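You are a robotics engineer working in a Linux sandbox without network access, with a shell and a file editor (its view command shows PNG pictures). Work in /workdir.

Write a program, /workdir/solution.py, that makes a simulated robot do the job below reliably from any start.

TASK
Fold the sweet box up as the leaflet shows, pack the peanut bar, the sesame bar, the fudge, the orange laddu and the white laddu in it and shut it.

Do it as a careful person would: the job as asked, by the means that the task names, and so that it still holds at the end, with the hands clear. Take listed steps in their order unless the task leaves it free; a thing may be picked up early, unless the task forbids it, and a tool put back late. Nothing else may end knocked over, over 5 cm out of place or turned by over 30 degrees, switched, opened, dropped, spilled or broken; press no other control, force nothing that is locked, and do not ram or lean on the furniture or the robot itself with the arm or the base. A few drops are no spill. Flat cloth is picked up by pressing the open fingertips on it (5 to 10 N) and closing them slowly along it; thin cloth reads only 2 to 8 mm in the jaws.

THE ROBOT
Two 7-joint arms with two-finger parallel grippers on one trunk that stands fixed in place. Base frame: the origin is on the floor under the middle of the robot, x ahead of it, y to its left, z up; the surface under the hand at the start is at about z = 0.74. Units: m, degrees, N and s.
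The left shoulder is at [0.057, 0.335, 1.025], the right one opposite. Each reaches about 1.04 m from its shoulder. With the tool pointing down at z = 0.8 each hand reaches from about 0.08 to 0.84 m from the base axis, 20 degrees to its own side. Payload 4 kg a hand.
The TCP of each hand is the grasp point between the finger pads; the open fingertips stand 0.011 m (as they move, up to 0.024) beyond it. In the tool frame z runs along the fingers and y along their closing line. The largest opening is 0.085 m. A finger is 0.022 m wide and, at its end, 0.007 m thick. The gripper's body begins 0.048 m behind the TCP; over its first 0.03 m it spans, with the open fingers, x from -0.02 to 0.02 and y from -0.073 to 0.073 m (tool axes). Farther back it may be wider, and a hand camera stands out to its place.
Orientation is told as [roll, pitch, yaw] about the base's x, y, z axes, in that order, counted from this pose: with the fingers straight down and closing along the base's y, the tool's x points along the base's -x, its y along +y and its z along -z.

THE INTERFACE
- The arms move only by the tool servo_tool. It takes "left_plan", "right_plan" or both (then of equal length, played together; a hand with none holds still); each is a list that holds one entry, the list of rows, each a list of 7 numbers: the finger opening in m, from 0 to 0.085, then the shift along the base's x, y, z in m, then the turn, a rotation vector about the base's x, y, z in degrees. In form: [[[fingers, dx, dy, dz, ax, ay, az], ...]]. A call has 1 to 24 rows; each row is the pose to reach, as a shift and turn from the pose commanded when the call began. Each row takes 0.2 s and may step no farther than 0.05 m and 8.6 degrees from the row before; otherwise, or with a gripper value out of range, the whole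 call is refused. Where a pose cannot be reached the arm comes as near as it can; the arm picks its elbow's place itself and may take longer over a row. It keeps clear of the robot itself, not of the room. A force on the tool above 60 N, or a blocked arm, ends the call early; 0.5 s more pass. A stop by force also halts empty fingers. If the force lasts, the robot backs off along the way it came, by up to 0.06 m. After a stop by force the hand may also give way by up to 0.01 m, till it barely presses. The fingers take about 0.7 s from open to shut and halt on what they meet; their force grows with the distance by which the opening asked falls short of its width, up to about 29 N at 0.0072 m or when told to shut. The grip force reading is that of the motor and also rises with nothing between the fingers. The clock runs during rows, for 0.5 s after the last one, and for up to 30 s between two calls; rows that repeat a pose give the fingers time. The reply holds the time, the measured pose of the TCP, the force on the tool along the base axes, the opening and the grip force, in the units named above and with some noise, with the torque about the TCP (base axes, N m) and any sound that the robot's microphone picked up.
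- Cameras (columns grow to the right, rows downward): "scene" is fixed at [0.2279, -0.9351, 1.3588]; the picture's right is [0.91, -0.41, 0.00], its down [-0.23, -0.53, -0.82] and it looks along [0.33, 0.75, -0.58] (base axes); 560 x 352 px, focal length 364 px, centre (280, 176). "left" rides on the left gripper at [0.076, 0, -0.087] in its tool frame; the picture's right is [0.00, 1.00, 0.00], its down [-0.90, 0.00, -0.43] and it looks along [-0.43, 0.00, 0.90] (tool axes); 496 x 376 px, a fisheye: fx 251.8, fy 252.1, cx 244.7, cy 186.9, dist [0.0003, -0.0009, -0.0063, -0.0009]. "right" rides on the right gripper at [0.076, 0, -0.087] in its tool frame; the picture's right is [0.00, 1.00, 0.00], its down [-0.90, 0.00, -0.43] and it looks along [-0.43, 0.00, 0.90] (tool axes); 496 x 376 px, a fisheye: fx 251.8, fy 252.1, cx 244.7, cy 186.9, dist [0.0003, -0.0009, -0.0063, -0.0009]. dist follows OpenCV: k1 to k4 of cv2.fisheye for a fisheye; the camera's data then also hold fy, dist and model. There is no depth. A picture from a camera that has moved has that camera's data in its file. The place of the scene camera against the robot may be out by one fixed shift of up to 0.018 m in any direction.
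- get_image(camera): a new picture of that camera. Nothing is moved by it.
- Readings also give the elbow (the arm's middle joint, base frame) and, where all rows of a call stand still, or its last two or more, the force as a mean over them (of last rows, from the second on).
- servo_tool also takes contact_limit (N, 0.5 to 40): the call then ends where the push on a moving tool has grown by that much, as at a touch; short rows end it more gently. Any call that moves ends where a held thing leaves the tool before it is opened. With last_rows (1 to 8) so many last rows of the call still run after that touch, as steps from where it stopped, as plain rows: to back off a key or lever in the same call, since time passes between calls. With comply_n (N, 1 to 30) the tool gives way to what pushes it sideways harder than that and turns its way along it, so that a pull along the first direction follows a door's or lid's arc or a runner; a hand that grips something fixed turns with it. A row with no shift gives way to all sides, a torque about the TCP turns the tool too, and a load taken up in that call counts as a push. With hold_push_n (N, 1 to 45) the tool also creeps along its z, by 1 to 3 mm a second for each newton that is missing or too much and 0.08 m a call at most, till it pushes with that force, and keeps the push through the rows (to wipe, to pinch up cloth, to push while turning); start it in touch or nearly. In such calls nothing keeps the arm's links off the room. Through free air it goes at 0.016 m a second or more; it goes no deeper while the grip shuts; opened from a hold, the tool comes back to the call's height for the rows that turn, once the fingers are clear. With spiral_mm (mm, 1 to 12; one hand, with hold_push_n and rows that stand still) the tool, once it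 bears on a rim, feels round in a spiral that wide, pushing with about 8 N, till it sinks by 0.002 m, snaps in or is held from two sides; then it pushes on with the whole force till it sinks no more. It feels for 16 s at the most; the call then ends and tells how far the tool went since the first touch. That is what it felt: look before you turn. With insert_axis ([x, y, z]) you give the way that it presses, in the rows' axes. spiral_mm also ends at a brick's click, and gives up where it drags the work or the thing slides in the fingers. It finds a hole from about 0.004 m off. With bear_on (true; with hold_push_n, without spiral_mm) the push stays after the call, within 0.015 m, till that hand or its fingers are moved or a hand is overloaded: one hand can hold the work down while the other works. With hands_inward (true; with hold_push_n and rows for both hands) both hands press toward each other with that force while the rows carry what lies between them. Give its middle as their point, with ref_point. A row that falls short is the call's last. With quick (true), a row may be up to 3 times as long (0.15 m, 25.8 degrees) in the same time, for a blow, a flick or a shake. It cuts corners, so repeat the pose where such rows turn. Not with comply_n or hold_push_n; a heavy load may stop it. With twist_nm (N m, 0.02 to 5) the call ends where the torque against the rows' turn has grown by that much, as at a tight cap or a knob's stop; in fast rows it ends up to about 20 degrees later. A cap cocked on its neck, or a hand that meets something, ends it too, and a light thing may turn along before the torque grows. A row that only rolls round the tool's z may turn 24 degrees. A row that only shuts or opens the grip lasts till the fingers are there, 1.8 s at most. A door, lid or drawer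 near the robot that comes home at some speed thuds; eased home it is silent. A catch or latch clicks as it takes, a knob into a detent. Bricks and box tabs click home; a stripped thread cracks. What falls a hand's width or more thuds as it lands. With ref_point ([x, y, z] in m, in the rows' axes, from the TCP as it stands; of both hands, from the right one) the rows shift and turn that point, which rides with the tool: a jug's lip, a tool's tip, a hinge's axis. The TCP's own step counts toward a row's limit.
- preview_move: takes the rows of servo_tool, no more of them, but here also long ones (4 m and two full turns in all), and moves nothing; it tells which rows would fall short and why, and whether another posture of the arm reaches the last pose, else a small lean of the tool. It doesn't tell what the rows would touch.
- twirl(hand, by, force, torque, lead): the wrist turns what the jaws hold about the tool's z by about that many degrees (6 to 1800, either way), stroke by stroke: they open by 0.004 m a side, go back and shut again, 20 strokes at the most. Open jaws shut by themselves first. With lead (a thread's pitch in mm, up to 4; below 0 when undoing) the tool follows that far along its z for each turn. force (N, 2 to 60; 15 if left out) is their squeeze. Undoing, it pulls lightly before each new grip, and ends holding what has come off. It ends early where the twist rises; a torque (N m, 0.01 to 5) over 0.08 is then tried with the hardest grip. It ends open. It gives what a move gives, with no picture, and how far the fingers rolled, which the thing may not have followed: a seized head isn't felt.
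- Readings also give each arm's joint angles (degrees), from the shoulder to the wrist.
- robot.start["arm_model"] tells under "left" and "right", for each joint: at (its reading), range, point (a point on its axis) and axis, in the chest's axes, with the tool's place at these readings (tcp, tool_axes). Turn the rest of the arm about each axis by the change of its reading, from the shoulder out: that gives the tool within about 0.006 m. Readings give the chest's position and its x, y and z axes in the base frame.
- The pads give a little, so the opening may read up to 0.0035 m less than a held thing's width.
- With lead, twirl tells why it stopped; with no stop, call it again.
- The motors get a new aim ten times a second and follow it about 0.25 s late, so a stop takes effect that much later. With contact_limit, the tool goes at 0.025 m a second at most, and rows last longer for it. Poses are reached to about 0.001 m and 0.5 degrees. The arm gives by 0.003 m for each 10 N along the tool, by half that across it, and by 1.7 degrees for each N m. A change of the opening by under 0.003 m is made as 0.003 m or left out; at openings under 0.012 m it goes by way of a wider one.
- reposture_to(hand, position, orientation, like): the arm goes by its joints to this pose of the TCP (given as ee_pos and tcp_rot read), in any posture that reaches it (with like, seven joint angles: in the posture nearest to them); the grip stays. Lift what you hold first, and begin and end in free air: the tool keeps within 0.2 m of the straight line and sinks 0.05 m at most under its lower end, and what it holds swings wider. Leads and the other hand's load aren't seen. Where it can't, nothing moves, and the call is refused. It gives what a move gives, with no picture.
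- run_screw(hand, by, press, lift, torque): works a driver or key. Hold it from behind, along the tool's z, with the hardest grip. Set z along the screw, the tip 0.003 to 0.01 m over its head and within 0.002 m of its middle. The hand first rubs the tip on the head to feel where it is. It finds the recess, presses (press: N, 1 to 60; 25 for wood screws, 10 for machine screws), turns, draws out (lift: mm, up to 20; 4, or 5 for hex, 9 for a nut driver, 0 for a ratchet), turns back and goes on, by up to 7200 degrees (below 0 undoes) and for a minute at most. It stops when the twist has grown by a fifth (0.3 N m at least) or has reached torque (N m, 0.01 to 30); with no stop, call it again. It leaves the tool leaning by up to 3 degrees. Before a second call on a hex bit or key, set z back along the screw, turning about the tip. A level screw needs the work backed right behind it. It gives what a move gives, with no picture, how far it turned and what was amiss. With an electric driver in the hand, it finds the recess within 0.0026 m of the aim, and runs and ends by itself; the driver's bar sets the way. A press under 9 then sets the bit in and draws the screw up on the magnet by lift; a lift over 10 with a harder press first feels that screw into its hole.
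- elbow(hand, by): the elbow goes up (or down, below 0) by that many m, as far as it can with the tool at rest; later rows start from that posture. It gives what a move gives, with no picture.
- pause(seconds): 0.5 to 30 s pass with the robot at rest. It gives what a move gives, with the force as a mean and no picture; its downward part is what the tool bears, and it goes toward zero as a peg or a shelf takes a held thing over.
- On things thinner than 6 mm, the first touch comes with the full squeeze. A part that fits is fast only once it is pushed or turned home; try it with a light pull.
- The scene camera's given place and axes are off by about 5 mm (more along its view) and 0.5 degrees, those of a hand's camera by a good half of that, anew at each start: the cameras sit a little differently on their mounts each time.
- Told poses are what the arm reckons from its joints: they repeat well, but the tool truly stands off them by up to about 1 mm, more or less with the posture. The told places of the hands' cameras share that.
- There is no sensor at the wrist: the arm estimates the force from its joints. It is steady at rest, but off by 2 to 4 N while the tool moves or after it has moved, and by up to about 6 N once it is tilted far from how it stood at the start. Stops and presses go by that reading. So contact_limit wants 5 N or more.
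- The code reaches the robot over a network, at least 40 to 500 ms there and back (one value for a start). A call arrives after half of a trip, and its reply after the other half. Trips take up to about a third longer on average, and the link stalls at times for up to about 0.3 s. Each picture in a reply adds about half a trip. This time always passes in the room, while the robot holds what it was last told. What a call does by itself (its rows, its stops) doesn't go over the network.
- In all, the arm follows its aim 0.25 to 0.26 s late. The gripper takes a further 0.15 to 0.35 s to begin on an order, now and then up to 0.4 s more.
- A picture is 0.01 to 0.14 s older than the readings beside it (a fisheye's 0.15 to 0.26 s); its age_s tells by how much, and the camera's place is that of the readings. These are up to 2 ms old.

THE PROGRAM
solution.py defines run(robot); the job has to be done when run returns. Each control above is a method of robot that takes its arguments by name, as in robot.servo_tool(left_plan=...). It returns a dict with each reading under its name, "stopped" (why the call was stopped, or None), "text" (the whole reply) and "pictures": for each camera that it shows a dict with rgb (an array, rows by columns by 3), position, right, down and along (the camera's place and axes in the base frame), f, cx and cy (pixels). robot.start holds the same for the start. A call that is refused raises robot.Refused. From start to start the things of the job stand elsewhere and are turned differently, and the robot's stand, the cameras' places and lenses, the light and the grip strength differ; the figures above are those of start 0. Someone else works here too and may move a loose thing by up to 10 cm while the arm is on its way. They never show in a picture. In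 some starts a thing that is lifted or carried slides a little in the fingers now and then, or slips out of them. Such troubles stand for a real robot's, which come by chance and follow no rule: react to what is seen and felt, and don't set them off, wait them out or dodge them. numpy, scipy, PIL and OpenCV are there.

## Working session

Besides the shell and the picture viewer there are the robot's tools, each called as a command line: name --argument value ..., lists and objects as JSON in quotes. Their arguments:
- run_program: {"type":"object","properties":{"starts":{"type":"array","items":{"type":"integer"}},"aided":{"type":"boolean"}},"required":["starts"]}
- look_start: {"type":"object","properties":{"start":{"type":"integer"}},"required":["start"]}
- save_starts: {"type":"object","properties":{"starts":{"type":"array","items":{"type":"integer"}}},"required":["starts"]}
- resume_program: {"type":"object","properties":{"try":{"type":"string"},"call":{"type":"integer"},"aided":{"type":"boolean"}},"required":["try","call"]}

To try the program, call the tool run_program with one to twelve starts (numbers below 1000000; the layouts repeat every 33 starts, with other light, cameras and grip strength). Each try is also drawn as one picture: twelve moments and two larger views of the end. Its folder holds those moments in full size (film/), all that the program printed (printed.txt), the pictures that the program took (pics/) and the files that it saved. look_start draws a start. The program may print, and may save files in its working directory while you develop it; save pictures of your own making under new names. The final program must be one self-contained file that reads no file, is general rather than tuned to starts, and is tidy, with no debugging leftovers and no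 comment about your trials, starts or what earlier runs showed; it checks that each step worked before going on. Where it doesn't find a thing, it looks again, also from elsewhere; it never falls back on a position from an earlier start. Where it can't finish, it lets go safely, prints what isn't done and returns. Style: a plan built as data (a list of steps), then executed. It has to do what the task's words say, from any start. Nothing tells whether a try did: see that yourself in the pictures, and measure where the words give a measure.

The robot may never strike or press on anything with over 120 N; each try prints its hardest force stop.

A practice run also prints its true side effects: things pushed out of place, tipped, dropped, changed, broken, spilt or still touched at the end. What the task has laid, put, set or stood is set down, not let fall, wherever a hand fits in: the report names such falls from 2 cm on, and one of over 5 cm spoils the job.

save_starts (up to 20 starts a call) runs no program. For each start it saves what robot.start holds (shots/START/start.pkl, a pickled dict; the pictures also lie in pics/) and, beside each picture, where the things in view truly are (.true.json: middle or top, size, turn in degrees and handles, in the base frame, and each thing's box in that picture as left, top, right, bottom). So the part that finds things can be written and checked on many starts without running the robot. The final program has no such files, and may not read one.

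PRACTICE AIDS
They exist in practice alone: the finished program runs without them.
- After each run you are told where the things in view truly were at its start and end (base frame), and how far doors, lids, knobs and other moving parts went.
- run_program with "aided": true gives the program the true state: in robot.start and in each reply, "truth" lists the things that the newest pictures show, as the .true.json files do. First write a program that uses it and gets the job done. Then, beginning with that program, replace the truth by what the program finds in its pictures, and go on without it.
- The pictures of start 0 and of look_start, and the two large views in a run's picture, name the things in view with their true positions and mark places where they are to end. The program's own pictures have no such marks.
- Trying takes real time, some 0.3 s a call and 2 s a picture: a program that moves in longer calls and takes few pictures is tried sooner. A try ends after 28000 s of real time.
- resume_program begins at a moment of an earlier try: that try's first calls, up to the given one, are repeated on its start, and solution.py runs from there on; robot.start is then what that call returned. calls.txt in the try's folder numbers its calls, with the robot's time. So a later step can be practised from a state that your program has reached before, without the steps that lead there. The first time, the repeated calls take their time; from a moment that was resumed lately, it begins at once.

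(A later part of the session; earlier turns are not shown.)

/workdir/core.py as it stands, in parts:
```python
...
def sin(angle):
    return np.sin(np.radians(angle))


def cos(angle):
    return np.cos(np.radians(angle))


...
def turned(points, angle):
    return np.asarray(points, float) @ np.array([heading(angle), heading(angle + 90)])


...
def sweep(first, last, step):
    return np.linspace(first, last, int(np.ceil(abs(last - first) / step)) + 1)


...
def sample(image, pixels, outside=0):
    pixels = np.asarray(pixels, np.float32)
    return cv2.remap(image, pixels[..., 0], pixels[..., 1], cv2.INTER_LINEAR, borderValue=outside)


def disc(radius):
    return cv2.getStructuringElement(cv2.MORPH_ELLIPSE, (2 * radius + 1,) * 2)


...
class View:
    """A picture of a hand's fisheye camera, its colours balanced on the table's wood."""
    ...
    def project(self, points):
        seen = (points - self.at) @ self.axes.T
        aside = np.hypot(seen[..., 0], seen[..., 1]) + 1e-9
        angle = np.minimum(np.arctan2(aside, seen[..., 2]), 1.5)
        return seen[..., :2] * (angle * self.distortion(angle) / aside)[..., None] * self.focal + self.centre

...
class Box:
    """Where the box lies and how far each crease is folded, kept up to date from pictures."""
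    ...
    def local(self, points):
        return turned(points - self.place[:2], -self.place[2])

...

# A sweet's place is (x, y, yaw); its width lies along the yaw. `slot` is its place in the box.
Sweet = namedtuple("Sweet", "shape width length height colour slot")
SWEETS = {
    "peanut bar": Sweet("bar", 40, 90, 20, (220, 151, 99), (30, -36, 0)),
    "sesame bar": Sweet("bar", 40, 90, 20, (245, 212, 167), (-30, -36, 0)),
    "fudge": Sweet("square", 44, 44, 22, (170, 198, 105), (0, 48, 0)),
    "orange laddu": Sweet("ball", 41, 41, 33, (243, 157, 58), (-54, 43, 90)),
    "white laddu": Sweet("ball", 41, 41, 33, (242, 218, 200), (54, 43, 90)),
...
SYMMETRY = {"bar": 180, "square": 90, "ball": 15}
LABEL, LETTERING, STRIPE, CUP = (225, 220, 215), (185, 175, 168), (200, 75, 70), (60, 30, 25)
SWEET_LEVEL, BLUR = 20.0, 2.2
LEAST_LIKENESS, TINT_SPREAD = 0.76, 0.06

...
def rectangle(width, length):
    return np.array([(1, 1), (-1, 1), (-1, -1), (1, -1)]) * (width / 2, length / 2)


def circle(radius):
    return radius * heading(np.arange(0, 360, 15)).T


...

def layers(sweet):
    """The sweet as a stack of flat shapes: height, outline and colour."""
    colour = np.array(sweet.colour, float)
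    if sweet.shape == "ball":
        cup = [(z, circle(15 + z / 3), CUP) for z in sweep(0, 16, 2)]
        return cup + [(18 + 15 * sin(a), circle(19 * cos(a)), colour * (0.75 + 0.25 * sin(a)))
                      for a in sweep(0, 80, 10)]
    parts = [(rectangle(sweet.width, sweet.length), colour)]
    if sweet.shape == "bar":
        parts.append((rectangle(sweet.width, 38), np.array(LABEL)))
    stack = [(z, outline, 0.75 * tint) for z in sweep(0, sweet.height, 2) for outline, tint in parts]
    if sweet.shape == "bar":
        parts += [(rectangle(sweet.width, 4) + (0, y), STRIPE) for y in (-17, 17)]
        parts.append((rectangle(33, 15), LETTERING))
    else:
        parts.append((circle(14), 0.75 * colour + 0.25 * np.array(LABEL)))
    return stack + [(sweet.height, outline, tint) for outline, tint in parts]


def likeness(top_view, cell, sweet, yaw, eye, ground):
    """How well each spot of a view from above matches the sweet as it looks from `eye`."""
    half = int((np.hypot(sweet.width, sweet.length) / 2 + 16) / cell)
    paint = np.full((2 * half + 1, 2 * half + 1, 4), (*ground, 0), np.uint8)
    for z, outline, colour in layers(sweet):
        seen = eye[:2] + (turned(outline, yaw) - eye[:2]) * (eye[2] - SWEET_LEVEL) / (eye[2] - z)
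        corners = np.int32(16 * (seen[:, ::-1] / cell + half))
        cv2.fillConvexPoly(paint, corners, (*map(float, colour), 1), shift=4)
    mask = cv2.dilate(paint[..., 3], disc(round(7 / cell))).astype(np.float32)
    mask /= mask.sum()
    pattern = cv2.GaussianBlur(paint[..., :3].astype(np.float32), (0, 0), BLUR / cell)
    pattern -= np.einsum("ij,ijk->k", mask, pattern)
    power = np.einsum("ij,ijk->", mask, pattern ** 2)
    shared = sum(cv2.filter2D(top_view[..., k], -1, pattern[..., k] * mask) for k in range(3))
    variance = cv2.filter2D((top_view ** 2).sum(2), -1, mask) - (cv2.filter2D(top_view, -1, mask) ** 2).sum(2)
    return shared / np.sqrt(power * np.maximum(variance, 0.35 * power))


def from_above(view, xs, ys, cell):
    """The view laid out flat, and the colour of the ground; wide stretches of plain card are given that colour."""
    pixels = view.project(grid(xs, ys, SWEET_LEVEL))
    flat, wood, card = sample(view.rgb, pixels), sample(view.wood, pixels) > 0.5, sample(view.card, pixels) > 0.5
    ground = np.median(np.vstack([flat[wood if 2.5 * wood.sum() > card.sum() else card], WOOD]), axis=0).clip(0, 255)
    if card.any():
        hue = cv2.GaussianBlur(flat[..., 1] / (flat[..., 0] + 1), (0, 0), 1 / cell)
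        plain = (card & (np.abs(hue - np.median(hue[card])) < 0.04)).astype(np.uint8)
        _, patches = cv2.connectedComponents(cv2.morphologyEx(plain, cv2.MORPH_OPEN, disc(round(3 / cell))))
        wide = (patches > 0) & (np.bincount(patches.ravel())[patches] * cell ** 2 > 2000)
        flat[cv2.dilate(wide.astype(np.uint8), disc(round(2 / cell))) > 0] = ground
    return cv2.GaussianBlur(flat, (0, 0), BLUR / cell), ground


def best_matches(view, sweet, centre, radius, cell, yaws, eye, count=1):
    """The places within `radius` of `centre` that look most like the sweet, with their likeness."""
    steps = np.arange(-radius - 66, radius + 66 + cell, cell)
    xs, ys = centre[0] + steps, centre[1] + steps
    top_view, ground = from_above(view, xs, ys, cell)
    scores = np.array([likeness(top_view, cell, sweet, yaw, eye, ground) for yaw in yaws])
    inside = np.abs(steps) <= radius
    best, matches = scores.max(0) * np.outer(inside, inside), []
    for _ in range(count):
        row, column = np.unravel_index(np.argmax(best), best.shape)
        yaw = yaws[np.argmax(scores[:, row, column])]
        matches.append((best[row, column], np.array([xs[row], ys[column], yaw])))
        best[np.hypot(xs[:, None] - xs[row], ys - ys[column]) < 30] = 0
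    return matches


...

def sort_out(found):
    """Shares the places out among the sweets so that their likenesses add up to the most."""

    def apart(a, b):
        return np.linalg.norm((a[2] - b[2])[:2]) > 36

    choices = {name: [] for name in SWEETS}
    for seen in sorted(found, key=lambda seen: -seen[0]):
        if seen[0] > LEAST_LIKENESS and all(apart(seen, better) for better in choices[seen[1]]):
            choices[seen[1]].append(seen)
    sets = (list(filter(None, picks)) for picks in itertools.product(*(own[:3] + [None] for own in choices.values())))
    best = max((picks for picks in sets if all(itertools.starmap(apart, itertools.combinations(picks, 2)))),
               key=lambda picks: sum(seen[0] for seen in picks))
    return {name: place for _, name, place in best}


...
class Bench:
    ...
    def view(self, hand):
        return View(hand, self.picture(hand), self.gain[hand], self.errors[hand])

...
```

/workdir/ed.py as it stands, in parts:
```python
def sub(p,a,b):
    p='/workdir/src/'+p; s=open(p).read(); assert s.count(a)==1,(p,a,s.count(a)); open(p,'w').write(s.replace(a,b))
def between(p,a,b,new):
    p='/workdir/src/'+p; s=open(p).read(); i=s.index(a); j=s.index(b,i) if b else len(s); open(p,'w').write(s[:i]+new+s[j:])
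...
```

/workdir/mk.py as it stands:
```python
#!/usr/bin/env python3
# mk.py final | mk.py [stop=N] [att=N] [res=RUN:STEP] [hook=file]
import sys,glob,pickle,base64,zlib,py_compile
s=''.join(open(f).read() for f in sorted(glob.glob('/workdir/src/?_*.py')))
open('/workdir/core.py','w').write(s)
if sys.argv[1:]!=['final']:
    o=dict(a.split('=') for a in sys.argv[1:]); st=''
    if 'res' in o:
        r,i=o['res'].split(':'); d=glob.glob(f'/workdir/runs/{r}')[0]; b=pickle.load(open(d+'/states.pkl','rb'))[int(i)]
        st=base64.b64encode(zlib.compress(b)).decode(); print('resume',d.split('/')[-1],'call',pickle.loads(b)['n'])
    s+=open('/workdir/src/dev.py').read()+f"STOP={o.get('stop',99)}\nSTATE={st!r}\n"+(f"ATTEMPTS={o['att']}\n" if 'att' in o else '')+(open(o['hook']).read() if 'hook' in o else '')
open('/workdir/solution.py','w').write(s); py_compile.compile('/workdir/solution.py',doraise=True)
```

View /workdir/tmp/m.png

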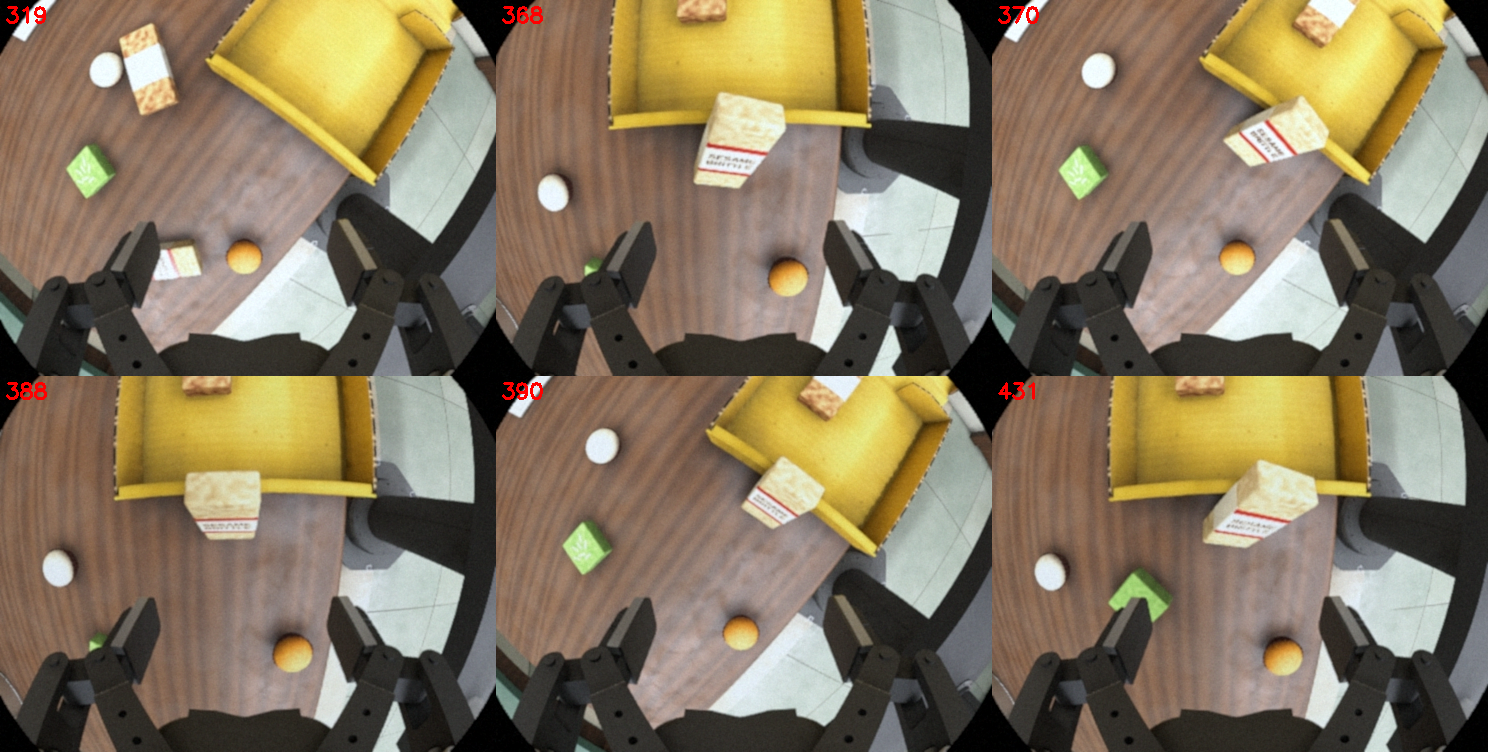

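```bash
cd /workdir && cat ed.py | head -20 && python3 - <<'E'
from ed import *
sub(C,'''# A sweet's place is (x, y, yaw); its width lies along the yaw. `slot` is its place in the box.
''','''# A sweet's place is (x, y, yaw, pitch, roll). Its width lies along the yaw; only a fall pitches or rolls it.
# `slot` is its x, y and yaw in the box.
''')
sub(C,'''LABEL, LETTERING''','''FLAT = [(0, 0)]
TIPPED = {"bar": [(pitch, 0) for pitch in (-75, -60, -45, -30, 30, 45, 60, 75, 90, 180)] + [(0, 90)],
          "square": [(pitch, 0) for pitch in (-60, -30, 30, 60, 90)],
          "ball": [(pitch, 0) for pitch in (-135, -90, 90, 135, 180)]}
LABEL, LETTERING''')
sub(C,'''def layers(sweet):''','''def middle_height(sweet, place):
    pitch, roll = place[3:]
    upward = cos(pitch) * sin(roll), sin(pitch), cos(pitch) * cos(roll)
    return np.abs(upward) @ (sweet.width, sweet.length, sweet.height) / 2


def posed(sweet, place, outline, z):
    """Where an outline, which is at height z in the sweet lying flat, is with the sweet at this place."""
    yaw, pitch, roll = place[2:]
    points = np.c_[outline, np.full(len(outline), z - sweet.height / 2)]
    for plane, angle in (([2, 0], roll), ([1, 2], pitch), ([0, 1], yaw)):
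        points[:, plane] = turned(points[:, plane], angle)
    return points + (*place[:2], middle_height(sweet, place))


def layers(sweet):''')
between(C,'def likeness(','    mask = cv2.dilate(paint','''def likeness(top_view, cell, sweet, turn, eye, ground):
    """How well each spot of a view from above matches the sweet as it looks, turned so, from `eye`."""
    half = int((np.hypot(sweet.width, sweet.length) / 2 + 16) / cell)
    paint = np.full((2 * half + 1, 2 * half + 1, 4), (*ground, 0), np.uint8)
    axes, foot = frame_of(sweet, (0, 0, *turn))
    for z, outline, colour in sorted(layers(sweet), key=lambda layer: layer[0] * axes[2] @ (eye - foot)):
        points = foot + outline @ axes[:2] + z * axes[2]
        seen = eye[:2] + (points - eye)[:, :2] * (eye[2] - SWEET_LEVEL) / (eye[2] - points[:, 2:])
        corners = np.int32(16 * (seen[:, ::-1] / cell + half))
        cv2.fillConvexPoly(paint, corners, (*map(float, colour), 1), shift=4)
''')
between(C,'def middle_height(','def layers(','''def frame_of(sweet, place):
    """The axes of a sweet that rests at this place, and the middle of its underside."""
    axes = Rotation.from_euler("ZXY", place[2:], degrees=True).as_matrix().T
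    middle_z = np.abs(axes[:, 2]) @ (sweet.width, sweet.length, sweet.height) / 2
    return axes, (*place[:2], middle_z) - axes[2] * sweet.height / 2


''')
between(C,'def best_matches(','def sort_out(','''def best_matches(view, sweet, centre, radius, cell, turns, eye, count=1):
    """The places within `radius` of `centre` that look most like the sweet, with their likeness."""
    steps = np.arange(-radius - 66, radius + 66 + cell, cell)
    xs, ys = centre[0] + steps, centre[1] + steps
    top_view, ground = from_above(view, xs, ys, cell)
    scores = np.array([likeness(top_view, cell, sweet, turn, eye - (*centre[:2], 0), ground)
                       - DOUBT_IF_TIPPED * any(turn[1:]) for turn in turns])
    inside = np.abs(steps) <= radius
    best, matches = scores.max(0) * np.outer(inside, inside), []
    for _ in range(count):
        row, column = np.unravel_index(np.argmax(best), best.shape)
        turn = turns[np.argmax(scores[:, row, column])]
        matches.append((best[row, column], np.array([xs[row], ys[column], *turn])))
        best[np.hypot(xs[:, None] - xs[row], ys - ys[column]) < 30] = 0
    return matches


def tint_error(view, sweet, place):
    """How far the colour seen at both ends of a sweet is from its own."""
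    ends = [(x, side * (sweet.length / 2 - inward), 0.6 * sweet.height)
            for x in (-6, 0, 6) for side in (-1, 1) for inward in (6, 9, 12)]
    axes, foot = frame_of(sweet, place)
    colour = np.median(sample(view.rgb, view.project(foot + ends @ axes)[None])[0], axis=0) + 1
    return np.linalg.norm(colour / colour.sum() - np.divide(sweet.colour, sum(sweet.colour)))


def sightings(view, name, centre, radius, fallen=False):
    """Likely places of one sweet in one picture, as (likeness, name, place). A fallen one may lie any way up."""
    sweet = SWEETS[name]
    ball = sweet.shape == "ball"
    flat = [(yaw, 0, 0) for yaw in ([0] if ball else range(0, SYMMETRY[sweet.shape], 12))]
    tipped = [(yaw, *tip) for yaw in range(0, 180, 12) for tip in TIPPED[sweet.shape]]
    found = []
    for rough, place in best_matches(view, sweet, centre, radius, 3, flat, np.r_[centre[:2], 1e4], 3):
        if rough > 0.35:
            for reach in (42, 15) if fallen else ():
                _, place = best_matches(view, sweet, place, reach, 3, flat + tipped, view.at)[0]
            yaws = [0] if ball and not place[3] else place[2] + sweep(-12, 12, 2)
            score, place = best_matches(view, sweet, place, 14, 1, [(yaw, *place[3:]) for yaw in yaws], view.at)[0]
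            found.append((score - 2 * max(tint_error(view, sweet, place) - TINT_SPREAD, 0), name, place))
    return found


''')
sub(C,'FLAT = [(0, 0)]\n','')
sub(C,'LEAST_LIKENESS, TINT_SPREAD = 0.76, 0.06','LEAST_LIKENESS, TINT_SPREAD, DOUBT_IF_TIPPED = 0.76, 0.06, 0.02')
E
./mk.py final; cat > t_tip.py <<'E'
import sys,pickle,time,numpy as np
from core import *
np.set_printoptions(suppress=True)
def test(run,name,ns):
    o=pickle.load(open(f'runs/{run}/out.pkl','rb'))
    for p in o['pics']:
        if p['n'] in ns:
            t={t['name']:t for t in p['truth']}.get(name)
            if not t: continue
            c=np.array(t['centre'][:2])*1000
            v=View('left',p['pic'],o['gain']['left'],o['errors']['left']); t0=time.time()
            S=sightings(v,name,c+(20,-20),130,True); dt=time.time()-t0; F=sightings(v,name,c+(20,-20),130)
            print(p['n'],name[:6],'true',t['yaw']%180,t['tilt'],'|',*[f"{s:.2f} {np.r_[pl[:2]-c,pl[2]%180,pl[3:]].round().astype(int).tolist()}" for s,_,pl in sorted(S,key=lambda s:-s[0])[:2]],f'| flat {max([s[0] for s in F if np.linalg.norm(s[2][:2]-c)<45],default=0):.2f} {dt:.1f}s')
if __name__=='__main__':
    test('088_start6','peanut bar',(317,319,321)); test('088_start6','sesame bar',(368,370,372,388,390,392,431,433,435)); test('088_start6','fudge',(431,433,435))
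E
python3 t_tip.py
```

```text
def sub(p,a,b):
    p='/workdir/src/'+p; s=open(p).read(); assert s.count(a)==1,(p,a,s.count(a)); open(p,'w').write(s.replace(a,b))
def between(p,a,b,new):
    p='/workdir/src/'+p; s=open(p).read(); i=s.index(a); j=s.index(b,i) if b else len(s); open(p,'w').write(s[:i]+new+s[j:])
A,B,C,D,E,F='a_arms.py b_box.py c_sweets.py d_paths.py e_job.py f_pack.py'.split()
317 peanut true 53.0 180 | 0.86 [-1, 1, 52, 0, 0] 0.86 [-1, 1, 52, 0, 0] | flat 0.86 4.7s
319 peanut true 53.0 180 | 0.78 [-6, 1, 46, 0, 90] 0.78 [-6, 1, 46, 0, 90] | flat 0.86 5.2s
321 peanut true 53.0 180 | 0.55 [-43, 21, 66, 60, 0] | flat 0.00 1.8s
368 sesame true 169.0 52 | 0.79 [-4, -2, 156, 45, 0] 0.41 [169, -141, 72, 0, 90] | flat 0.54 5.0s
370 sesame true 169.0 52 | 0.74 [-5, 0, 158, 45, 0] 0.36 [-29, -88, 110, 90, 0] | flat 0.63 5.1s
372 sesame true 169.0 52 | 0.28 [5, -123, 76, -75, 0] 0.24 [9, -124, 76, -75, 0] | flat 0.00 4.9s
388 sesame true 0.0 69 | 0.73 [0, -1, 174, 75, 0] 0.43 [163, -132, 70, 0, 90] | flat 0.36 4.4s
390 sesame true 0.0 69 | 0.43 [174, -14, 114, 180, 0] 0.37 [-33, -80, 108, 90, 0] | flat 0.00 4.5s
392 sesame true 0.0 69 | 0.27 [0, -115, 76, -75, 0] 0.27 [0, -115, 76, -75, 0] | flat 0.00 4.4s
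431 sesame true 168.0 60 | 0.63 [-15, -9, 42, 75, 0] 0.42 [184, -132, 72, 0, 90] | flat 0.58 4.8s
433 sesame true 168.0 60 | 0.59 [-5, 0, 162, 60, 0] 0.36 [57, -139, 134, 0, 90] | flat 0.56 5.3s
435 sesame true 168.0 60 | 0.55 [-88, 24, 92, 60, 0] 0.32 [30, -145, 170, 180, 0] | flat 0.00 5.3s
431 fudge true 44.0 180 | 0.61 [102, -27, 48, 0, 0] 0.59 [9, -18, 36, -60, 0] | flat 0.47 2.3s
433 fudge true 44.0 180 | 0.93 [-1, 2, 44, 0, 0] 0.59 [94, -33, 170, 30, 0] | flat 0.93 2.4s
435 fudge true 44.0 180 | 0.91 [-2, 2, 44, 0, 0] 0.58 [-118, -89, 168, -30, 0] | flat 0.91 2.3s
```

```bash
cd /workdir && cat > t_tv.py <<'E'
import sys,pickle,numpy as np,cv2
from core import *
def tile(run,name,n,turn):
    o=pickle.load(open(f'runs/{run}/out.pkl','rb')); p=[p for p in o['pics'] if p['n']==n][0]
    c=np.array({t['name']:t for t in p['truth']}[name]['centre'][:2])*1000
    v=View('left',p['pic'],o['gain']['left'],o['errors']['left']); st=np.arange(-100,100.)
    top,g=from_above(v,c[0]+st,c[1]+st,1); sweet=SWEETS[name]; eye=v.at-(*c,0)
    paint=np.full((200,200,3),g,np.uint8); axes,foot=frame_of(sweet,(0,0,*turn))
    for z,outline,colour in sorted(layers(sweet),key=lambda l:l[0]*axes[2]@(eye-foot)):
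        P=foot+outline@axes[:2]+z*axes[2]; seen=eye[:2]+(P-eye)[:,:2]*(eye[2]-20)/(eye[2]-P[:,2:])
        cv2.fillConvexPoly(paint,np.int32(16*(seen[:,::-1]+100)),tuple(map(float,colour)),shift=4)
    return np.vstack([top.clip(0,255).astype(np.uint8),paint])[:,:,::-1]
def show(L): cv2.imwrite('tmp/m.png',np.hstack([tile(*a) for a in L]))
if __name__=='__main__':
    r,s='088_start6','sesame bar'
    show([(r,s,368,(169,52,0)),(r,s,370,(169,52,0)),(r,s,388,(180,69,0)),(r,s,390,(180,69,0)),(r,s,431,(168,60,0)),(r,s,433,(168,60,0))])
E
python3 t_tv.py
```

```text
(no output)
```

View /workdir/tmp/m.png

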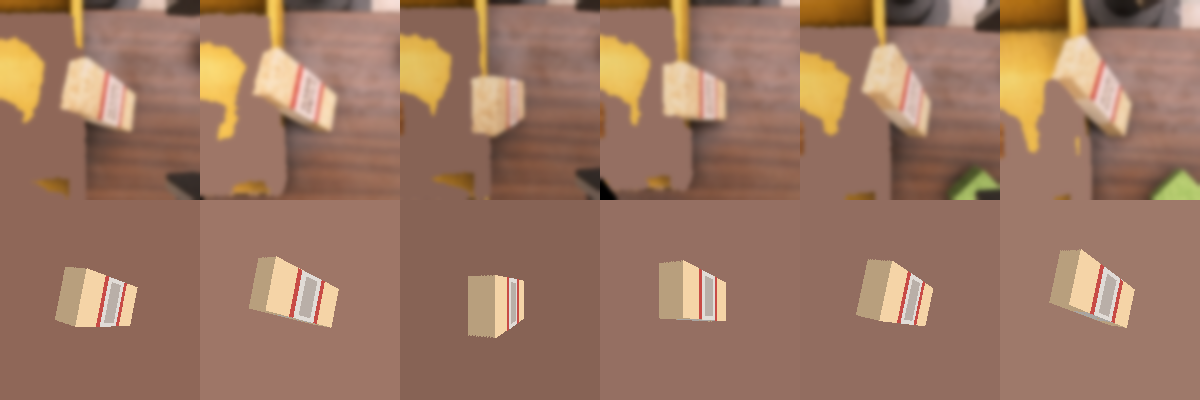

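```bash
cd /workdir && python3 - <<'E'
from ed import *
sub(C,'''def layers(sweet):
    """The sweet as a stack of flat shapes: height, outline and colour."""''','''def layers(sweet, shade):
    """The sweet as a stack of flat shapes: height, outline and colour. `shade` is how bright its sides are."""''')
sub(C,'''colour * (0.75 + 0.25 * sin(a)))''','''colour * (shade + (1 - shade) * sin(a)))''')
sub(C,'''(z, outline, 0.75 * tint) for z in sweep(0, sweet.height, 2)''','''(z, outline, shade * tint) for z in sweep(0, sweet.height, 1)''')
sub(C,'''    for z, outline, colour in sorted(layers(sweet), key=lambda layer: layer[0] * axes[2] @ (eye - foot)):''','''    facing = axes[2] @ (eye - foot)
    for z, outline, colour in sorted(layers(sweet, 1 - max(axes[2, 2], 0) / 4), key=lambda layer: layer[0] * facing):''')
sub(C,'''(np.abs(hue - np.median(hue[card])) < 0.04)''','''(np.abs(hue - np.median(hue[card]) - 0.04) < 0.08)''')
sub(C,'''    return cv2.GaussianBlur(flat, (0, 0), BLUR / cell), ground''','''    flat[sample(view.clear, pixels) < 0.5] = ground
    return cv2.GaussianBlur(flat, (0, 0), BLUR / cell), ground''')
sub(C,'''"""The view laid out flat, and the colour of the ground; wide stretches of plain card are given that colour."""''','''"""The view laid out flat, and the colour of the ground; the fingers and plain card are given that colour."""''')
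between(C,'def sightings(','def sort_out(','''def sightings(view, name, centre, radius, fallen=False):
    """Likely places of one sweet in one picture, as (likeness, name, place). A fallen one may lie any way up."""
    sweet = SWEETS[name]
    ball = sweet.shape == "ball"
    turns = [(yaw, 0, 0) for yaw in ([0] if ball else range(0, SYMMETRY[sweet.shape], 12))]
    turns += [(yaw, *tip) for yaw in range(0, 180, 15) for tip in TIPPED[sweet.shape] if fallen]
    found = []
    for rough, place in best_matches(view, sweet, centre, radius, 3, turns, np.r_[centre[:2], 1e4], 3):
        if rough > 0.35:
            for reach in (36, 12) * fallen:
                _, place = best_matches(view, sweet, place, reach, 3, turns, view.at)[0]
            for step in (12, 8, 5) * any(place[3:]):
                near = place[2:] + list(itertools.product((-step, 0, step), repeat=3))
                _, place = best_matches(view, sweet, place, 12, 2, near, view.at)[0]
            near = [place[2:] + (turn, 0, 0) for turn in ([0] if ball else sweep(-12, 12, 2))]
            score, place = best_matches(view, sweet, place, 14, 1, near, view.at)[0]
            found.append((score - 2 * max(tint_error(view, sweet, place) - TINT_SPREAD, 0), name, place))
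    return found


''')
E
./mk.py final; python3 t_tip.py; nproc
cp tmp/solution_084.py old084.py
cat > t_reg.py <<'E'
import sys,glob,pickle,numpy as np,cv2
from multiprocessing import Pool
import core,old084
cv2.setNumThreads(1)
def one(d):
    o=pickle.load(open(d+'/out.pkl','rb')); R=[]
    for p in o['pics']:
        if p['hand']!='left' or not p['truth'] or not (p['step'] in (1,2) or 21<=p['step']<=25): continue
        for t in p['truth']:
            n=t['name']
            if n not in core.SWEETS or t['tilt']>5: continue
            c=np.array(t['centre'][:2])*1000; v=core.View('left',p['pic'],o['gain']['left'],o['errors']['left'])
            px=v.project(np.r_[c,20])
            if v.at[2]<150 or abs(px[0]-245)>130 or not 50<px[1]<250: continue
            row=[]
            for M in (old084,core):
                S=M.sightings(v,n,c+(15,-10),130)
                oth=[np.array(u['centre'][:2])*1000 for u in p['truth'] if u['name'] in core.SWEETS]
                good=max([(s,np.linalg.norm(pl[:2]-c)) for s,_,pl in S if np.linalg.norm(pl[:2]-c)<8],default=(0,0))
                row+=[*good,max([s for s,_,pl in S if min(np.linalg.norm(pl[:2]-u) for u in oth)>36],default=0)]
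            R.append((d,p['n'],n,bool(np.abs(core.Box(p['place']).local(c)).max()<90),row))
    return R
if __name__=='__main__':
    R=sum(Pool(4).map(one,sorted(glob.glob('runs/082*')+glob.glob('runs/079*'))),[]); pickle.dump(R,open('tmp/reg.pkl','wb'))
    for n in core.SWEETS:
        for tray in (False,True):
            A=np.array([r[4] for r in R if r[2]==n and r[3]==tray])
            print(n[:6],'tray' if tray else 'tabl',len(A),*[f"| med {np.median(A[:,k]):.2f} <.76: {(A[:,k]<.76).sum()} err {np.percentile(A[:,k+1],95):.1f} false {A[:,k+2].max():.2f}" for k in (0,3)])
E
time python3 t_reg.py
```

```text
317 peanut true 53.0 180 | 0.88 [-3, 2, 51, 180, -25] 0.88 [-3, 2, 51, 180, -25] | flat 0.87 6.6s
319 peanut true 53.0 180 | 0.89 [-2, 1, 51, 180, 17] 0.89 [-2, 1, 51, 180, 17] | flat 0.86 6.3s
321 peanut true 53.0 180 | 0.59 [-31, 5, 166, 110, 0] 0.58 [-33, 2, 162, -60, 4] | flat 0.45 6.4s
368 sesame true 169.0 52 | 0.76 [-12, -23, 156, -83, -15] 0.68 [-119, 53, 0, 90, 25] | flat 0.54 6.3s
370 sesame true 169.0 52 | 0.74 [-9, -3, 148, 197, 0] 0.74 [-9, -3, 148, 197, 0] | flat 0.64 6.2s
372 sesame true 169.0 52 | 0.69 [-11, -8, 160, 90, 25] 0.69 [24, -154, 178, 180, 0] | flat 0.00 6.1s
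388 sesame true 0.0 69 | 0.85 [-3, 1, 5, -72, 8] 0.69 [-125, 63, 178, 90, 25] | flat 0.39 6.2s
390 sesame true 0.0 69 | 0.79 [-9, -7, 113, -63, 25] 0.70 [-6, 1, 87, 110, -1] | flat 0.39 6.2s
392 sesame true 0.0 69 | 0.87 [1, 1, 171, -71, -5] 0.66 [17, -147, 178, 180, 7] | flat 0.00 6.0s
431 sesame true 168.0 60 | 0.68 [-13, 2, 3, -75, -25] 0.66 [-98, 71, 104, 90, 25] | flat 0.58 6.1s
433 sesame true 168.0 60 | 0.72 [-11, -3, 135, 205, 1] 0.68 [97, 78, 134, 60, -5] | flat 0.60 6.3s
435 sesame true 168.0 60 | 0.74 [83, 65, 130, 53, 5] 0.69 [39, -146, 2, 180, 7] | flat 0.00 6.2s
431 fudge true 44.0 180 | 0.66 [-1, -1, 46, 0, 0] 0.63 [-128, -101, 168, 42, -5] | flat 0.66 2.5s
433 fudge true 44.0 180 | 0.93 [-1, 2, 44, 0, 0] 0.59 [101, -27, 26, 0, 0] | flat 0.93 2.5s
435 fudge true 44.0 180 | 0.91 [-1, 2, 44, 0, 0] 0.56 [-117, -85, 9, -22, -3] | flat 0.91 2.9s
2multiprocessing.pool.RemoteTraceback: 
"""
Traceback (most recent call last):
  File "/workdir/t_reg.py", line 6, in one
    o=pickle.load(open(d+'/out.pkl','rb')); R=[]
                  ~~~~^^^^^^^^^^^^^^^^^^^
FileNotFoundError: [Errno 2] No such file or directory: 'runs/079_start1006/out.pkl'
"""

The above exception was the direct cause of the following exception:

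Traceback (most recent call last):
  File "/workdir/t_reg.py", line 24, in <module>
    R=sum(Pool(4).map(one,sorted(glob.glob('runs/082*')+glob.glob('runs/079*'))),[]); pickle.dump(R,open('tmp/reg.pkl','wb'))
          ~~~~~~~~~~~^^^^^^^^^^^^^^^^^^^^^^^^^^^^^^^^^^^^^^^^^^^^^^^^^^^^^^^^^^^
FileNotFoundError: [Errno 2] No such file or directory: 'runs/079_start1006/out.pkl'

real	2m11.874s
user	3m55.945s
sys	0m0.679s
```

```bash
cd /workdir && python3 - <<'E'
from ed import *
between(C,'TIPPED = {','LABEL, LETTERING','''# The pitches and rolls in which a fallen sweet may come to rest.
TIPPED = {"bar": [(side * pitch, 0) for side in (-1, 1) for pitch in (30, 45, 60, 75)] + [(90, 0), (0, -90), (0, 90)],
          "square": [(side * pitch, 0) for side in (-1, 1) for pitch in (60, 90)],
          "ball": []}
''')
between(C,'def layers(','    mask = cv2.dilate(paint','''def facets(sweet):
    """The sweet's faces, in the order in which they are painted: corners, outward direction and colour."""
    colour, (across, along, up) = np.array(sweet.colour, float), np.eye(3)

    def level(outline, z):
        return np.c_[outline, np.full(len(outline), z)]

    if sweet.shape == "ball":
        stack = [(level(circle(15 + z / 3), z), CUP) for z in sweep(0, 16, 2)]
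        stack += [(level(circle(19 * cos(a)), 18 + 15 * sin(a)), colour * (3 + sin(a)) / 4) for a in sweep(0, 80, 10)]
        return [(corners, side * up, tint) for side in (1, -1) for corners, tint in stack[::side]]
    if sweet.shape == "bar":
        blocks = [(sweet.length, colour, (across, along, up)), (38, LABEL, (across, up))]
        marks = [(rectangle(sweet.width, 4) + (0, y), STRIPE) for y in (-17, 17)] + [(rectangle(33, 15), LETTERING)]
    else:
        blocks = [(sweet.length, colour, (across, along, up))]
        marks = [(circle(14), (3 * colour + LABEL) / 4)]
    faces = []
    for length, tint, outs in blocks:
        for out, side in itertools.product(outs, (1, -1)):
            square = rectangle(1, 1) @ [np.roll(out, 1), np.roll(out, 2)] + (side * out + up) / 2
            faces.append((square * (sweet.width, length, sweet.height), side * out, tint))
    return faces + [(level(outline, sweet.height), up, tint) for outline, tint in marks]


FACETS = {sweet: facets(sweet) for sweet in SWEETS.values()}


def likeness(top_view, ground, cell, sweet, turn, eye):
    """How well each spot of a view from above matches the sweet as it looks, turned so, from `eye`."""
    half = int((np.hypot(sweet.width, sweet.length) / 2 + 16) / cell)
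    paint = np.full((2 * half + 1, 2 * half + 1, 4), (*ground, 0), np.uint8)
    axes, foot = frame_of(sweet, (0, 0, *turn))
    for corners, out, colour in FACETS[sweet]:
        corners, out = foot + corners @ axes, out @ axes
        if out @ (eye - corners[0]) > 0:
            seen = eye[:2] + (corners - eye)[:, :2] * (eye[2] - SWEET_LEVEL) / (eye[2] - corners[:, 2:])
            shaded = np.multiply(colour, (3 + out[2]) / 4).tolist()
            cv2.fillConvexPoly(paint, np.int32(16 * (seen[:, ::-1] / cell + half)), (*shaded, 1), shift=4)
''')
between(C,'def best_matches(','def sort_out(','''def best_matches(views, sweet, centre, radius, cell, turns, count=1):
    """The places within `radius` of `centre` that look most like the sweet in all views, with their likeness."""
    steps = np.arange(-radius - 66, radius + 66 + cell, cell)
    xs, ys, scores = centre[0] + steps, centre[1] + steps, 0
    for view in views:
        top_view, ground = from_above(view, xs, ys, cell)
        scores += np.array([likeness(top_view, ground, cell, sweet, turn, view.at - (*centre[:2], 0))
                            - DOUBT_IF_TIPPED * any(turn[1:]) for turn in turns]) / len(views)
    inside = np.abs(steps) <= radius
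    best, matches = scores.max(0) * np.outer(inside, inside), []
    for _ in range(count):
        row, column = np.unravel_index(np.argmax(best), best.shape)
        turn = turns[np.argmax(scores[:, row, column])]
        matches.append((best[row, column], np.array([xs[row], ys[column], *turn])))
        best[np.hypot(xs[:, None] - xs[row], ys - ys[column]) < 30] = 0
    return matches


def tint_error(view, sweet, place):
    """How far the colour seen at both ends of a sweet is from its own."""
    ends = [(x, side * (sweet.length / 2 - inward), 0.6 * sweet.height)
            for x in (-6, 0, 6) for side in (-1, 1) for inward in (6, 9, 12)]
    axes, foot = frame_of(sweet, place)
    colour = np.median(sample(view.rgb, view.project(foot + ends @ axes)[None])[0], axis=0) + 1
    return np.linalg.norm(colour / colour.sum() - np.divide(sweet.colour, sum(sweet.colour)))


def sightings(views, name, centre, radius, fallen=False):
    """Likely places of one sweet that all views show, as (likeness, name, place). A fallen one may be tipped."""
    sweet = SWEETS[name]
    ball = sweet.shape == "ball"
    turns = [(yaw, *tip) for yaw in ([0] if ball else range(0, 180 if fallen else SYMMETRY[sweet.shape], 12))
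             for tip in [(0, 0)] + TIPPED[sweet.shape] * fallen]
    found = []
    for rough, place in best_matches(views, sweet, centre, radius, 3, turns, 3):
        if rough > 0.35:
            if fallen:
                _, place = best_matches(views, sweet, place, 30, 3, turns)[0]
            for step in (12, 8, 5) * bool(place[3]):
                near = place[2:] + list(itertools.product((-step, 0, step), repeat=3))
                _, place = best_matches(views, sweet, place, 12, 2, near)[0]
            near = [place[2:] + (yaw, 0, 0) for yaw in ([0] if ball else sweep(-12, 12, 2))]
            score, place = best_matches(views, sweet, place, 14, 1, near)[0]
            off_colour = np.median([tint_error(view, sweet, place) for view in views]) - TINT_SPREAD
            found.append((score - 2 * max(off_colour, 0), name, place))
    return found


''')
E
./mk.py final; cat > t_tip.py <<'E'
import sys,pickle,time,numpy as np
from core import *
np.set_printoptions(suppress=True)
def test(run,name,ns):
    o=pickle.load(open(f'runs/{run}/out.pkl','rb')); P=[p for p in o['pics'] if p['n'] in ns]
    t={t['name']:t for p in P for t in p['truth']}.get(name); c=np.array(t['centre'][:2])*1000
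    V=[View('left',p['pic'],o['gain']['left'],o['errors']['left']) for p in P]; t0=time.time()
    S=sightings(V,name,c+(30,-40),110,True); dt=time.time()-t0
    print(ns,name[:6],'true',t['yaw']%180,t['tilt'],'|',*[f"{s:.2f} {np.r_[pl[:2]-c,pl[2]%180,pl[3:]].round().astype(int).tolist()}" for s,_,pl in sorted(S,key=lambda s:-s[0])],f'{dt:.1f}s')
if __name__=='__main__':
    r='088_start6'
    for n,k in (('peanut bar',317),('sesame bar',368),('sesame bar',388),('sesame bar',431),('fudge',431)): test(r,n,(k,k+2)); test(r,n,(k,k+2,k+4))
E
python3 t_tip.py
sed -i "s/S=M.sightings(v,n/S=M.sightings(v if M is old084 else [v],n/; s/sorted(glob.glob('runs\/082\*')+glob.glob('runs\/079\*'))/[f[:-8] for f in sorted(glob.glob('runs\/082*\/out.pkl')+glob.glob('runs\/079*\/out.pkl'))]/; s/Pool(4)/Pool(2)/" t_reg.py; time python3 t_reg.py
```

```text
(317, 319) peanut true 53.0 180 | 0.85 [-1, 1, 50, 0, 0] 0.77 [-9, 0, 46, 0, 90] 0.77 [-9, 0, 46, 0, 90] 6.9s
(317, 319, 321) peanut true 53.0 180 | 0.66 [-1, 1, 52, 0, 0] 0.66 [-1, 1, 52, 0, 0] 0.52 [-11, 0, 56, 0, 90] 10.3s
(368, 370) sesame true 169.0 52 | 0.73 [-13, -31, 167, -68, -3] 0.73 [-13, -32, 167, -68, -3] 0.62 [-23, -3, 71, -64, 17] 9.5s
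(368, 370, 372) sesame true 169.0 52 | 0.63 [-14, -30, 169, -71, 0] 0.63 [-14, -30, 165, -71, -5] 0.61 [-20, 0, 45, -68, 0] 13.6s
(388, 390) sesame true 0.0 69 | 0.78 [-2, 3, 5, 69, -5] 0.77 [-1, -22, 175, -75, -7] 0.65 [-17, 5, 55, -67, -20] 8.9s
(388, 390, 392) sesame true 0.0 69 | 0.81 [-1, 3, 0, 69, 0] 0.81 [-1, 3, 0, -68, 4] 0.68 [-3, -22, 171, -75, -7] 13.1s
(431, 433) sesame true 168.0 60 | 0.71 [-19, -29, 163, -65, 0] 0.66 [-22, 4, 40, -68, 5] 0.66 [-22, 4, 37, -67, 1] 8.8s
(431, 433, 435) sesame true 168.0 60 | 0.67 [-21, 3, 36, -68, 4] 0.66 [-7, -19, 23, 75, 0] 0.66 [-23, 3, 43, -63, 17] 13.5s
(431, 433) fudge true 44.0 180 | 0.79 [-1, 1, 134, 0, 0] 0.59 [101, -27, 124, 0, 0] 2.3s
(431, 433, 435) fudge true 44.0 180 | 0.83 [-1, 1, 134, 0, 0] 0.83 [-1, 1, 134, 0, 0] 0.35 [101, -26, 100, 0, 0] 4.6s
peanut tabl 34 | med 0.90 <.76: 0 err 1.6 false 0.60 | med 0.90 <.76: 0 err 1.6 false 0.57
peanut tray 48 | med 0.88 <.76: 4 err 3.5 false 0.48 | med 0.88 <.76: 3 err 3.5 false 0.47
sesame tabl 29 | med 0.93 <.76: 2 err 3.3 false 0.55 | med 0.93 <.76: 2 err 3.4 false 0.58
sesame tray 30 | med 0.89 <.76: 0 err 3.0 false 0.71 | med 0.88 <.76: 0 err 2.2 false 0.75
fudge tabl 25 | med 0.91 <.76: 1 err 4.2 false 0.52 | med 0.91 <.76: 0 err 4.0 false 0.52
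fudge tray 23 | med 0.87 <.76: 1 err 6.1 false 0.45 | med 0.88 <.76: 1 err 6.0 false 0.53
orange tabl 36 | med 0.94 <.76: 1 err 2.8 false 0.61 | med 0.94 <.76: 1 err 2.8 false 0.57
orange tray 10 | med 0.91 <.76: 0 err 4.2 false 0.52 | med 0.92 <.76: 1 err 3.2 false 0.52
white  tabl 39 | med 0.97 <.76: 1 err 3.3 false 0.77 | med 0.97 <.76: 1 err 3.3 false 0.76
white  tray 5 | med 0.84 <.76: 0 err 5.9 false 0.00 | med 0.84 <.76: 0 err 6.3 false 0.00
real	2m13.602s
user	3m44.055s
sys	0m0.501s
```

```bash
cd /workdir && cat > t_tv.py <<'E'
import sys,pickle,numpy as np,cv2
from core import *
def tiles(run,name,ns,turn):
    o=pickle.load(open(f'runs/{run}/out.pkl','rb')); P=[p for p in o['pics'] if p['n'] in ns]
    c=np.array({t['name']:t for t in P[0]['truth']}[name]['centre'][:2])*1000; sweet=SWEETS[name]
    V=[View('left',p['pic'],o['gain']['left'],o['errors']['left']) for p in P]; st=np.arange(-100,100.)
    place=np.r_[c,turn]
    for step in (12,12,12,8,8,5,3):
        s,place=best_matches(V,sweet,place,12,2,place[2:]+list(itertools.product((-step,0,step),repeat=3)))[0]
    print(ns,round(s,2),place-(*c,0,0,0)); out=[]; c=place[:2]
    for v in V:
        top,g=from_above(v,c[0]+st,c[1]+st,1); eye=v.at-(*c,0)
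        paint=np.full((200,200,3),g,np.uint8); axes,foot=frame_of(sweet,(0,0,*place[2:]))
        for corners,n,colour in FACETS[sweet]:
            corners,n=foot+corners@axes,n@axes
            if n@(eye-corners[0])>0:
                seen=eye[:2]+(corners-eye)[:,:2]*(eye[2]-20)/(eye[2]-corners[:,2:])
                cv2.fillConvexPoly(paint,np.int32(16*(seen[:,::-1]+100)),np.multiply(colour,(3+n[2])/4).tolist(),shift=4)
        out.append(np.vstack([top.clip(0,255).astype(np.uint8),paint])[:,:,::-1])
    return np.hstack(out)
def show(L): cv2.imwrite('tmp/m.png',np.hstack([tiles(*a) for a in L]))
if __name__=='__main__':
    r,s='088_start6','sesame bar'
    show([(r,s,(368,370),(169,52,0)),(r,s,(388,390),(180,69,0)),(r,s,(431,433),(168,60,0))])
E
python3 t_tv.py
```

```text
(368, 370) 0.77 [ -2.   2. 157.  49.  10.]
(388, 390) 0.74 [ -2.   2. 185.  69.  -5.]
(431, 433) 0.71 [ -2.   2. 141.  54.  24.]
```

View /workdir/tmp/m.png

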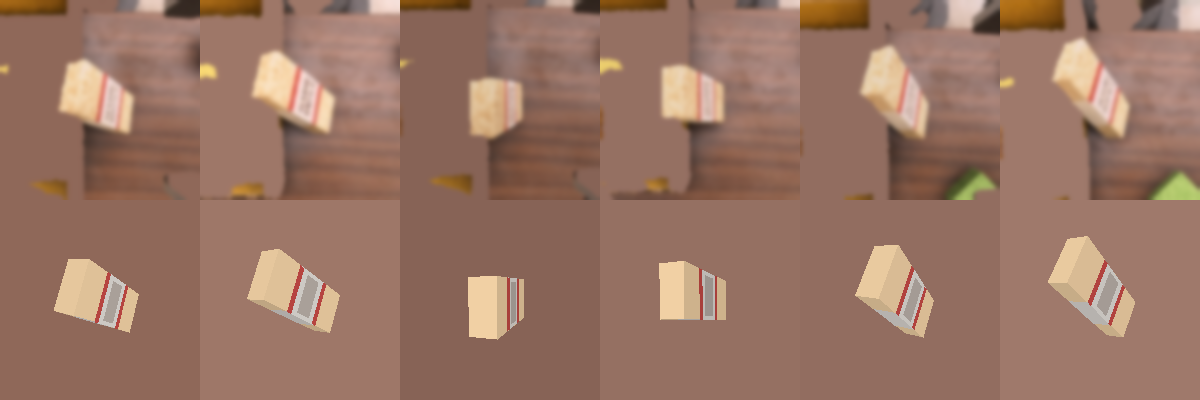

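```bash
cd /workdir && python3 - <<'E'
from ed import *
sub(C,'''    half = int((np.hypot(sweet.width, sweet.length) / 2 + 16) / cell)
''','''    half = int((np.hypot(sweet.width, sweet.length) / 2 + 10) / cell) + MARGIN_CELLS
''')
sub(C,'disc(round(7 / cell))','disc(MARGIN_CELLS)')
sub(C,'SWEET_LEVEL, BLUR = 20.0, 2.2','SWEET_LEVEL, BLUR, MARGIN_CELLS = 20.0, 2.2, 7')
sub(C,'(3 + out[2]) / 4','(7 + out[2]) / 8')
sub(C,'place, 14, 1, near)','place, 14, 2 if fallen else 1, near)')
E
./mk.py final; python3 t_tip.py; python3 t_reg.py
```

```text
(317, 319) peanut true 53.0 180 | 0.82 [-7, 0, 46, 0, 90] 0.82 [-8, 0, 46, 0, 90] 0.82 [-8, 0, 46, 0, 90] 6.6s
(317, 319, 321) peanut true 53.0 180 | 0.59 [-1, 1, 50, 0, 0] 0.59 [-9, 1, 48, 0, 90] 0.59 [-10, 2, 46, 0, 90] 10.0s
(368, 370) sesame true 169.0 52 | 0.81 [-2, 1, 157, 54, 7] 0.72 [-17, -9, 91, -69, 25] 0.65 [-15, 3, 45, -67, -15] 10.3s
(368, 370, 372) sesame true 169.0 52 | 0.78 [-3, 1, 156, 51, 12] 0.78 [-4, 2, 158, 53, 12] 0.78 [-3, 2, 156, 49, 12] 15.8s
(388, 390) sesame true 0.0 69 | 0.81 [-1, 2, 2, -70, 5] 0.80 [-2, 1, 0, 71, -5] 0.71 [-11, -11, 119, -68, 5] 9.4s
(388, 390, 392) sesame true 0.0 69 | 0.82 [-1, 2, 178, 70, -5] 0.82 [-1, 0, 178, -71, 3] 0.82 [-1, 2, 176, -72, 0] 13.6s
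(431, 433) sesame true 168.0 60 | 0.77 [-6, 2, 150, 60, 17] 0.74 [-9, 1, 9, 105, 17] 0.63 [-14, -1, 124, 0, 90] 8.5s
(431, 433, 435) sesame true 168.0 60 | 0.76 [-3, 1, 148, 60, 25] 0.74 [-8, 2, 179, 110, 13] 0.69 [-14, 0, 33, -75, 4] 14.6s
(431, 433) fudge true 44.0 180 | 0.74 [-1, 1, 130, 0, 0] 0.50 [103, -26, 14, 0, 0] 0.49 [103, -26, 104, 0, 0] 2.8s
(431, 433, 435) fudge true 44.0 180 | 0.77 [1, 3, 130, 0, 0] 0.29 [103, -26, 14, 0, 0] 3.3s
peanut tabl 34 | med 0.90 <.76: 0 err 1.6 false 0.60 | med 0.90 <.76: 0 err 2.0 false 0.55
peanut tray 48 | med 0.88 <.76: 4 err 3.5 false 0.48 | med 0.88 <.76: 5 err 3.2 false 0.49
sesame tabl 29 | med 0.93 <.76: 2 err 3.3 false 0.55 | med 0.92 <.76: 3 err 3.7 false 0.57
sesame tray 30 | med 0.89 <.76: 0 err 3.0 false 0.71 | med 0.86 <.76: 0 err 2.2 false 0.68
fudge tabl 25 | med 0.91 <.76: 1 err 4.2 false 0.52 | med 0.87 <.76: 2 err 6.3 false 0.51
fudge tray 23 | med 0.87 <.76: 1 err 6.1 false 0.45 | med 0.87 <.76: 4 err 3.1 false 0.57
orange tabl 36 | med 0.94 <.76: 1 err 2.8 false 0.61 | med 0.94 <.76: 1 err 2.8 false 0.57
orange tray 10 | med 0.91 <.76: 0 err 4.2 false 0.52 | med 0.92 <.76: 1 err 3.2 false 0.52
white  tabl 39 | med 0.97 <.76: 1 err 3.3 false 0.77 | med 0.97 <.76: 1 err 3.3 false 0.77
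white  tray 5 | med 0.84 <.76: 0 err 5.9 false 0.00 | med 0.83 <.76: 2 err 6.1 false 0.00
```

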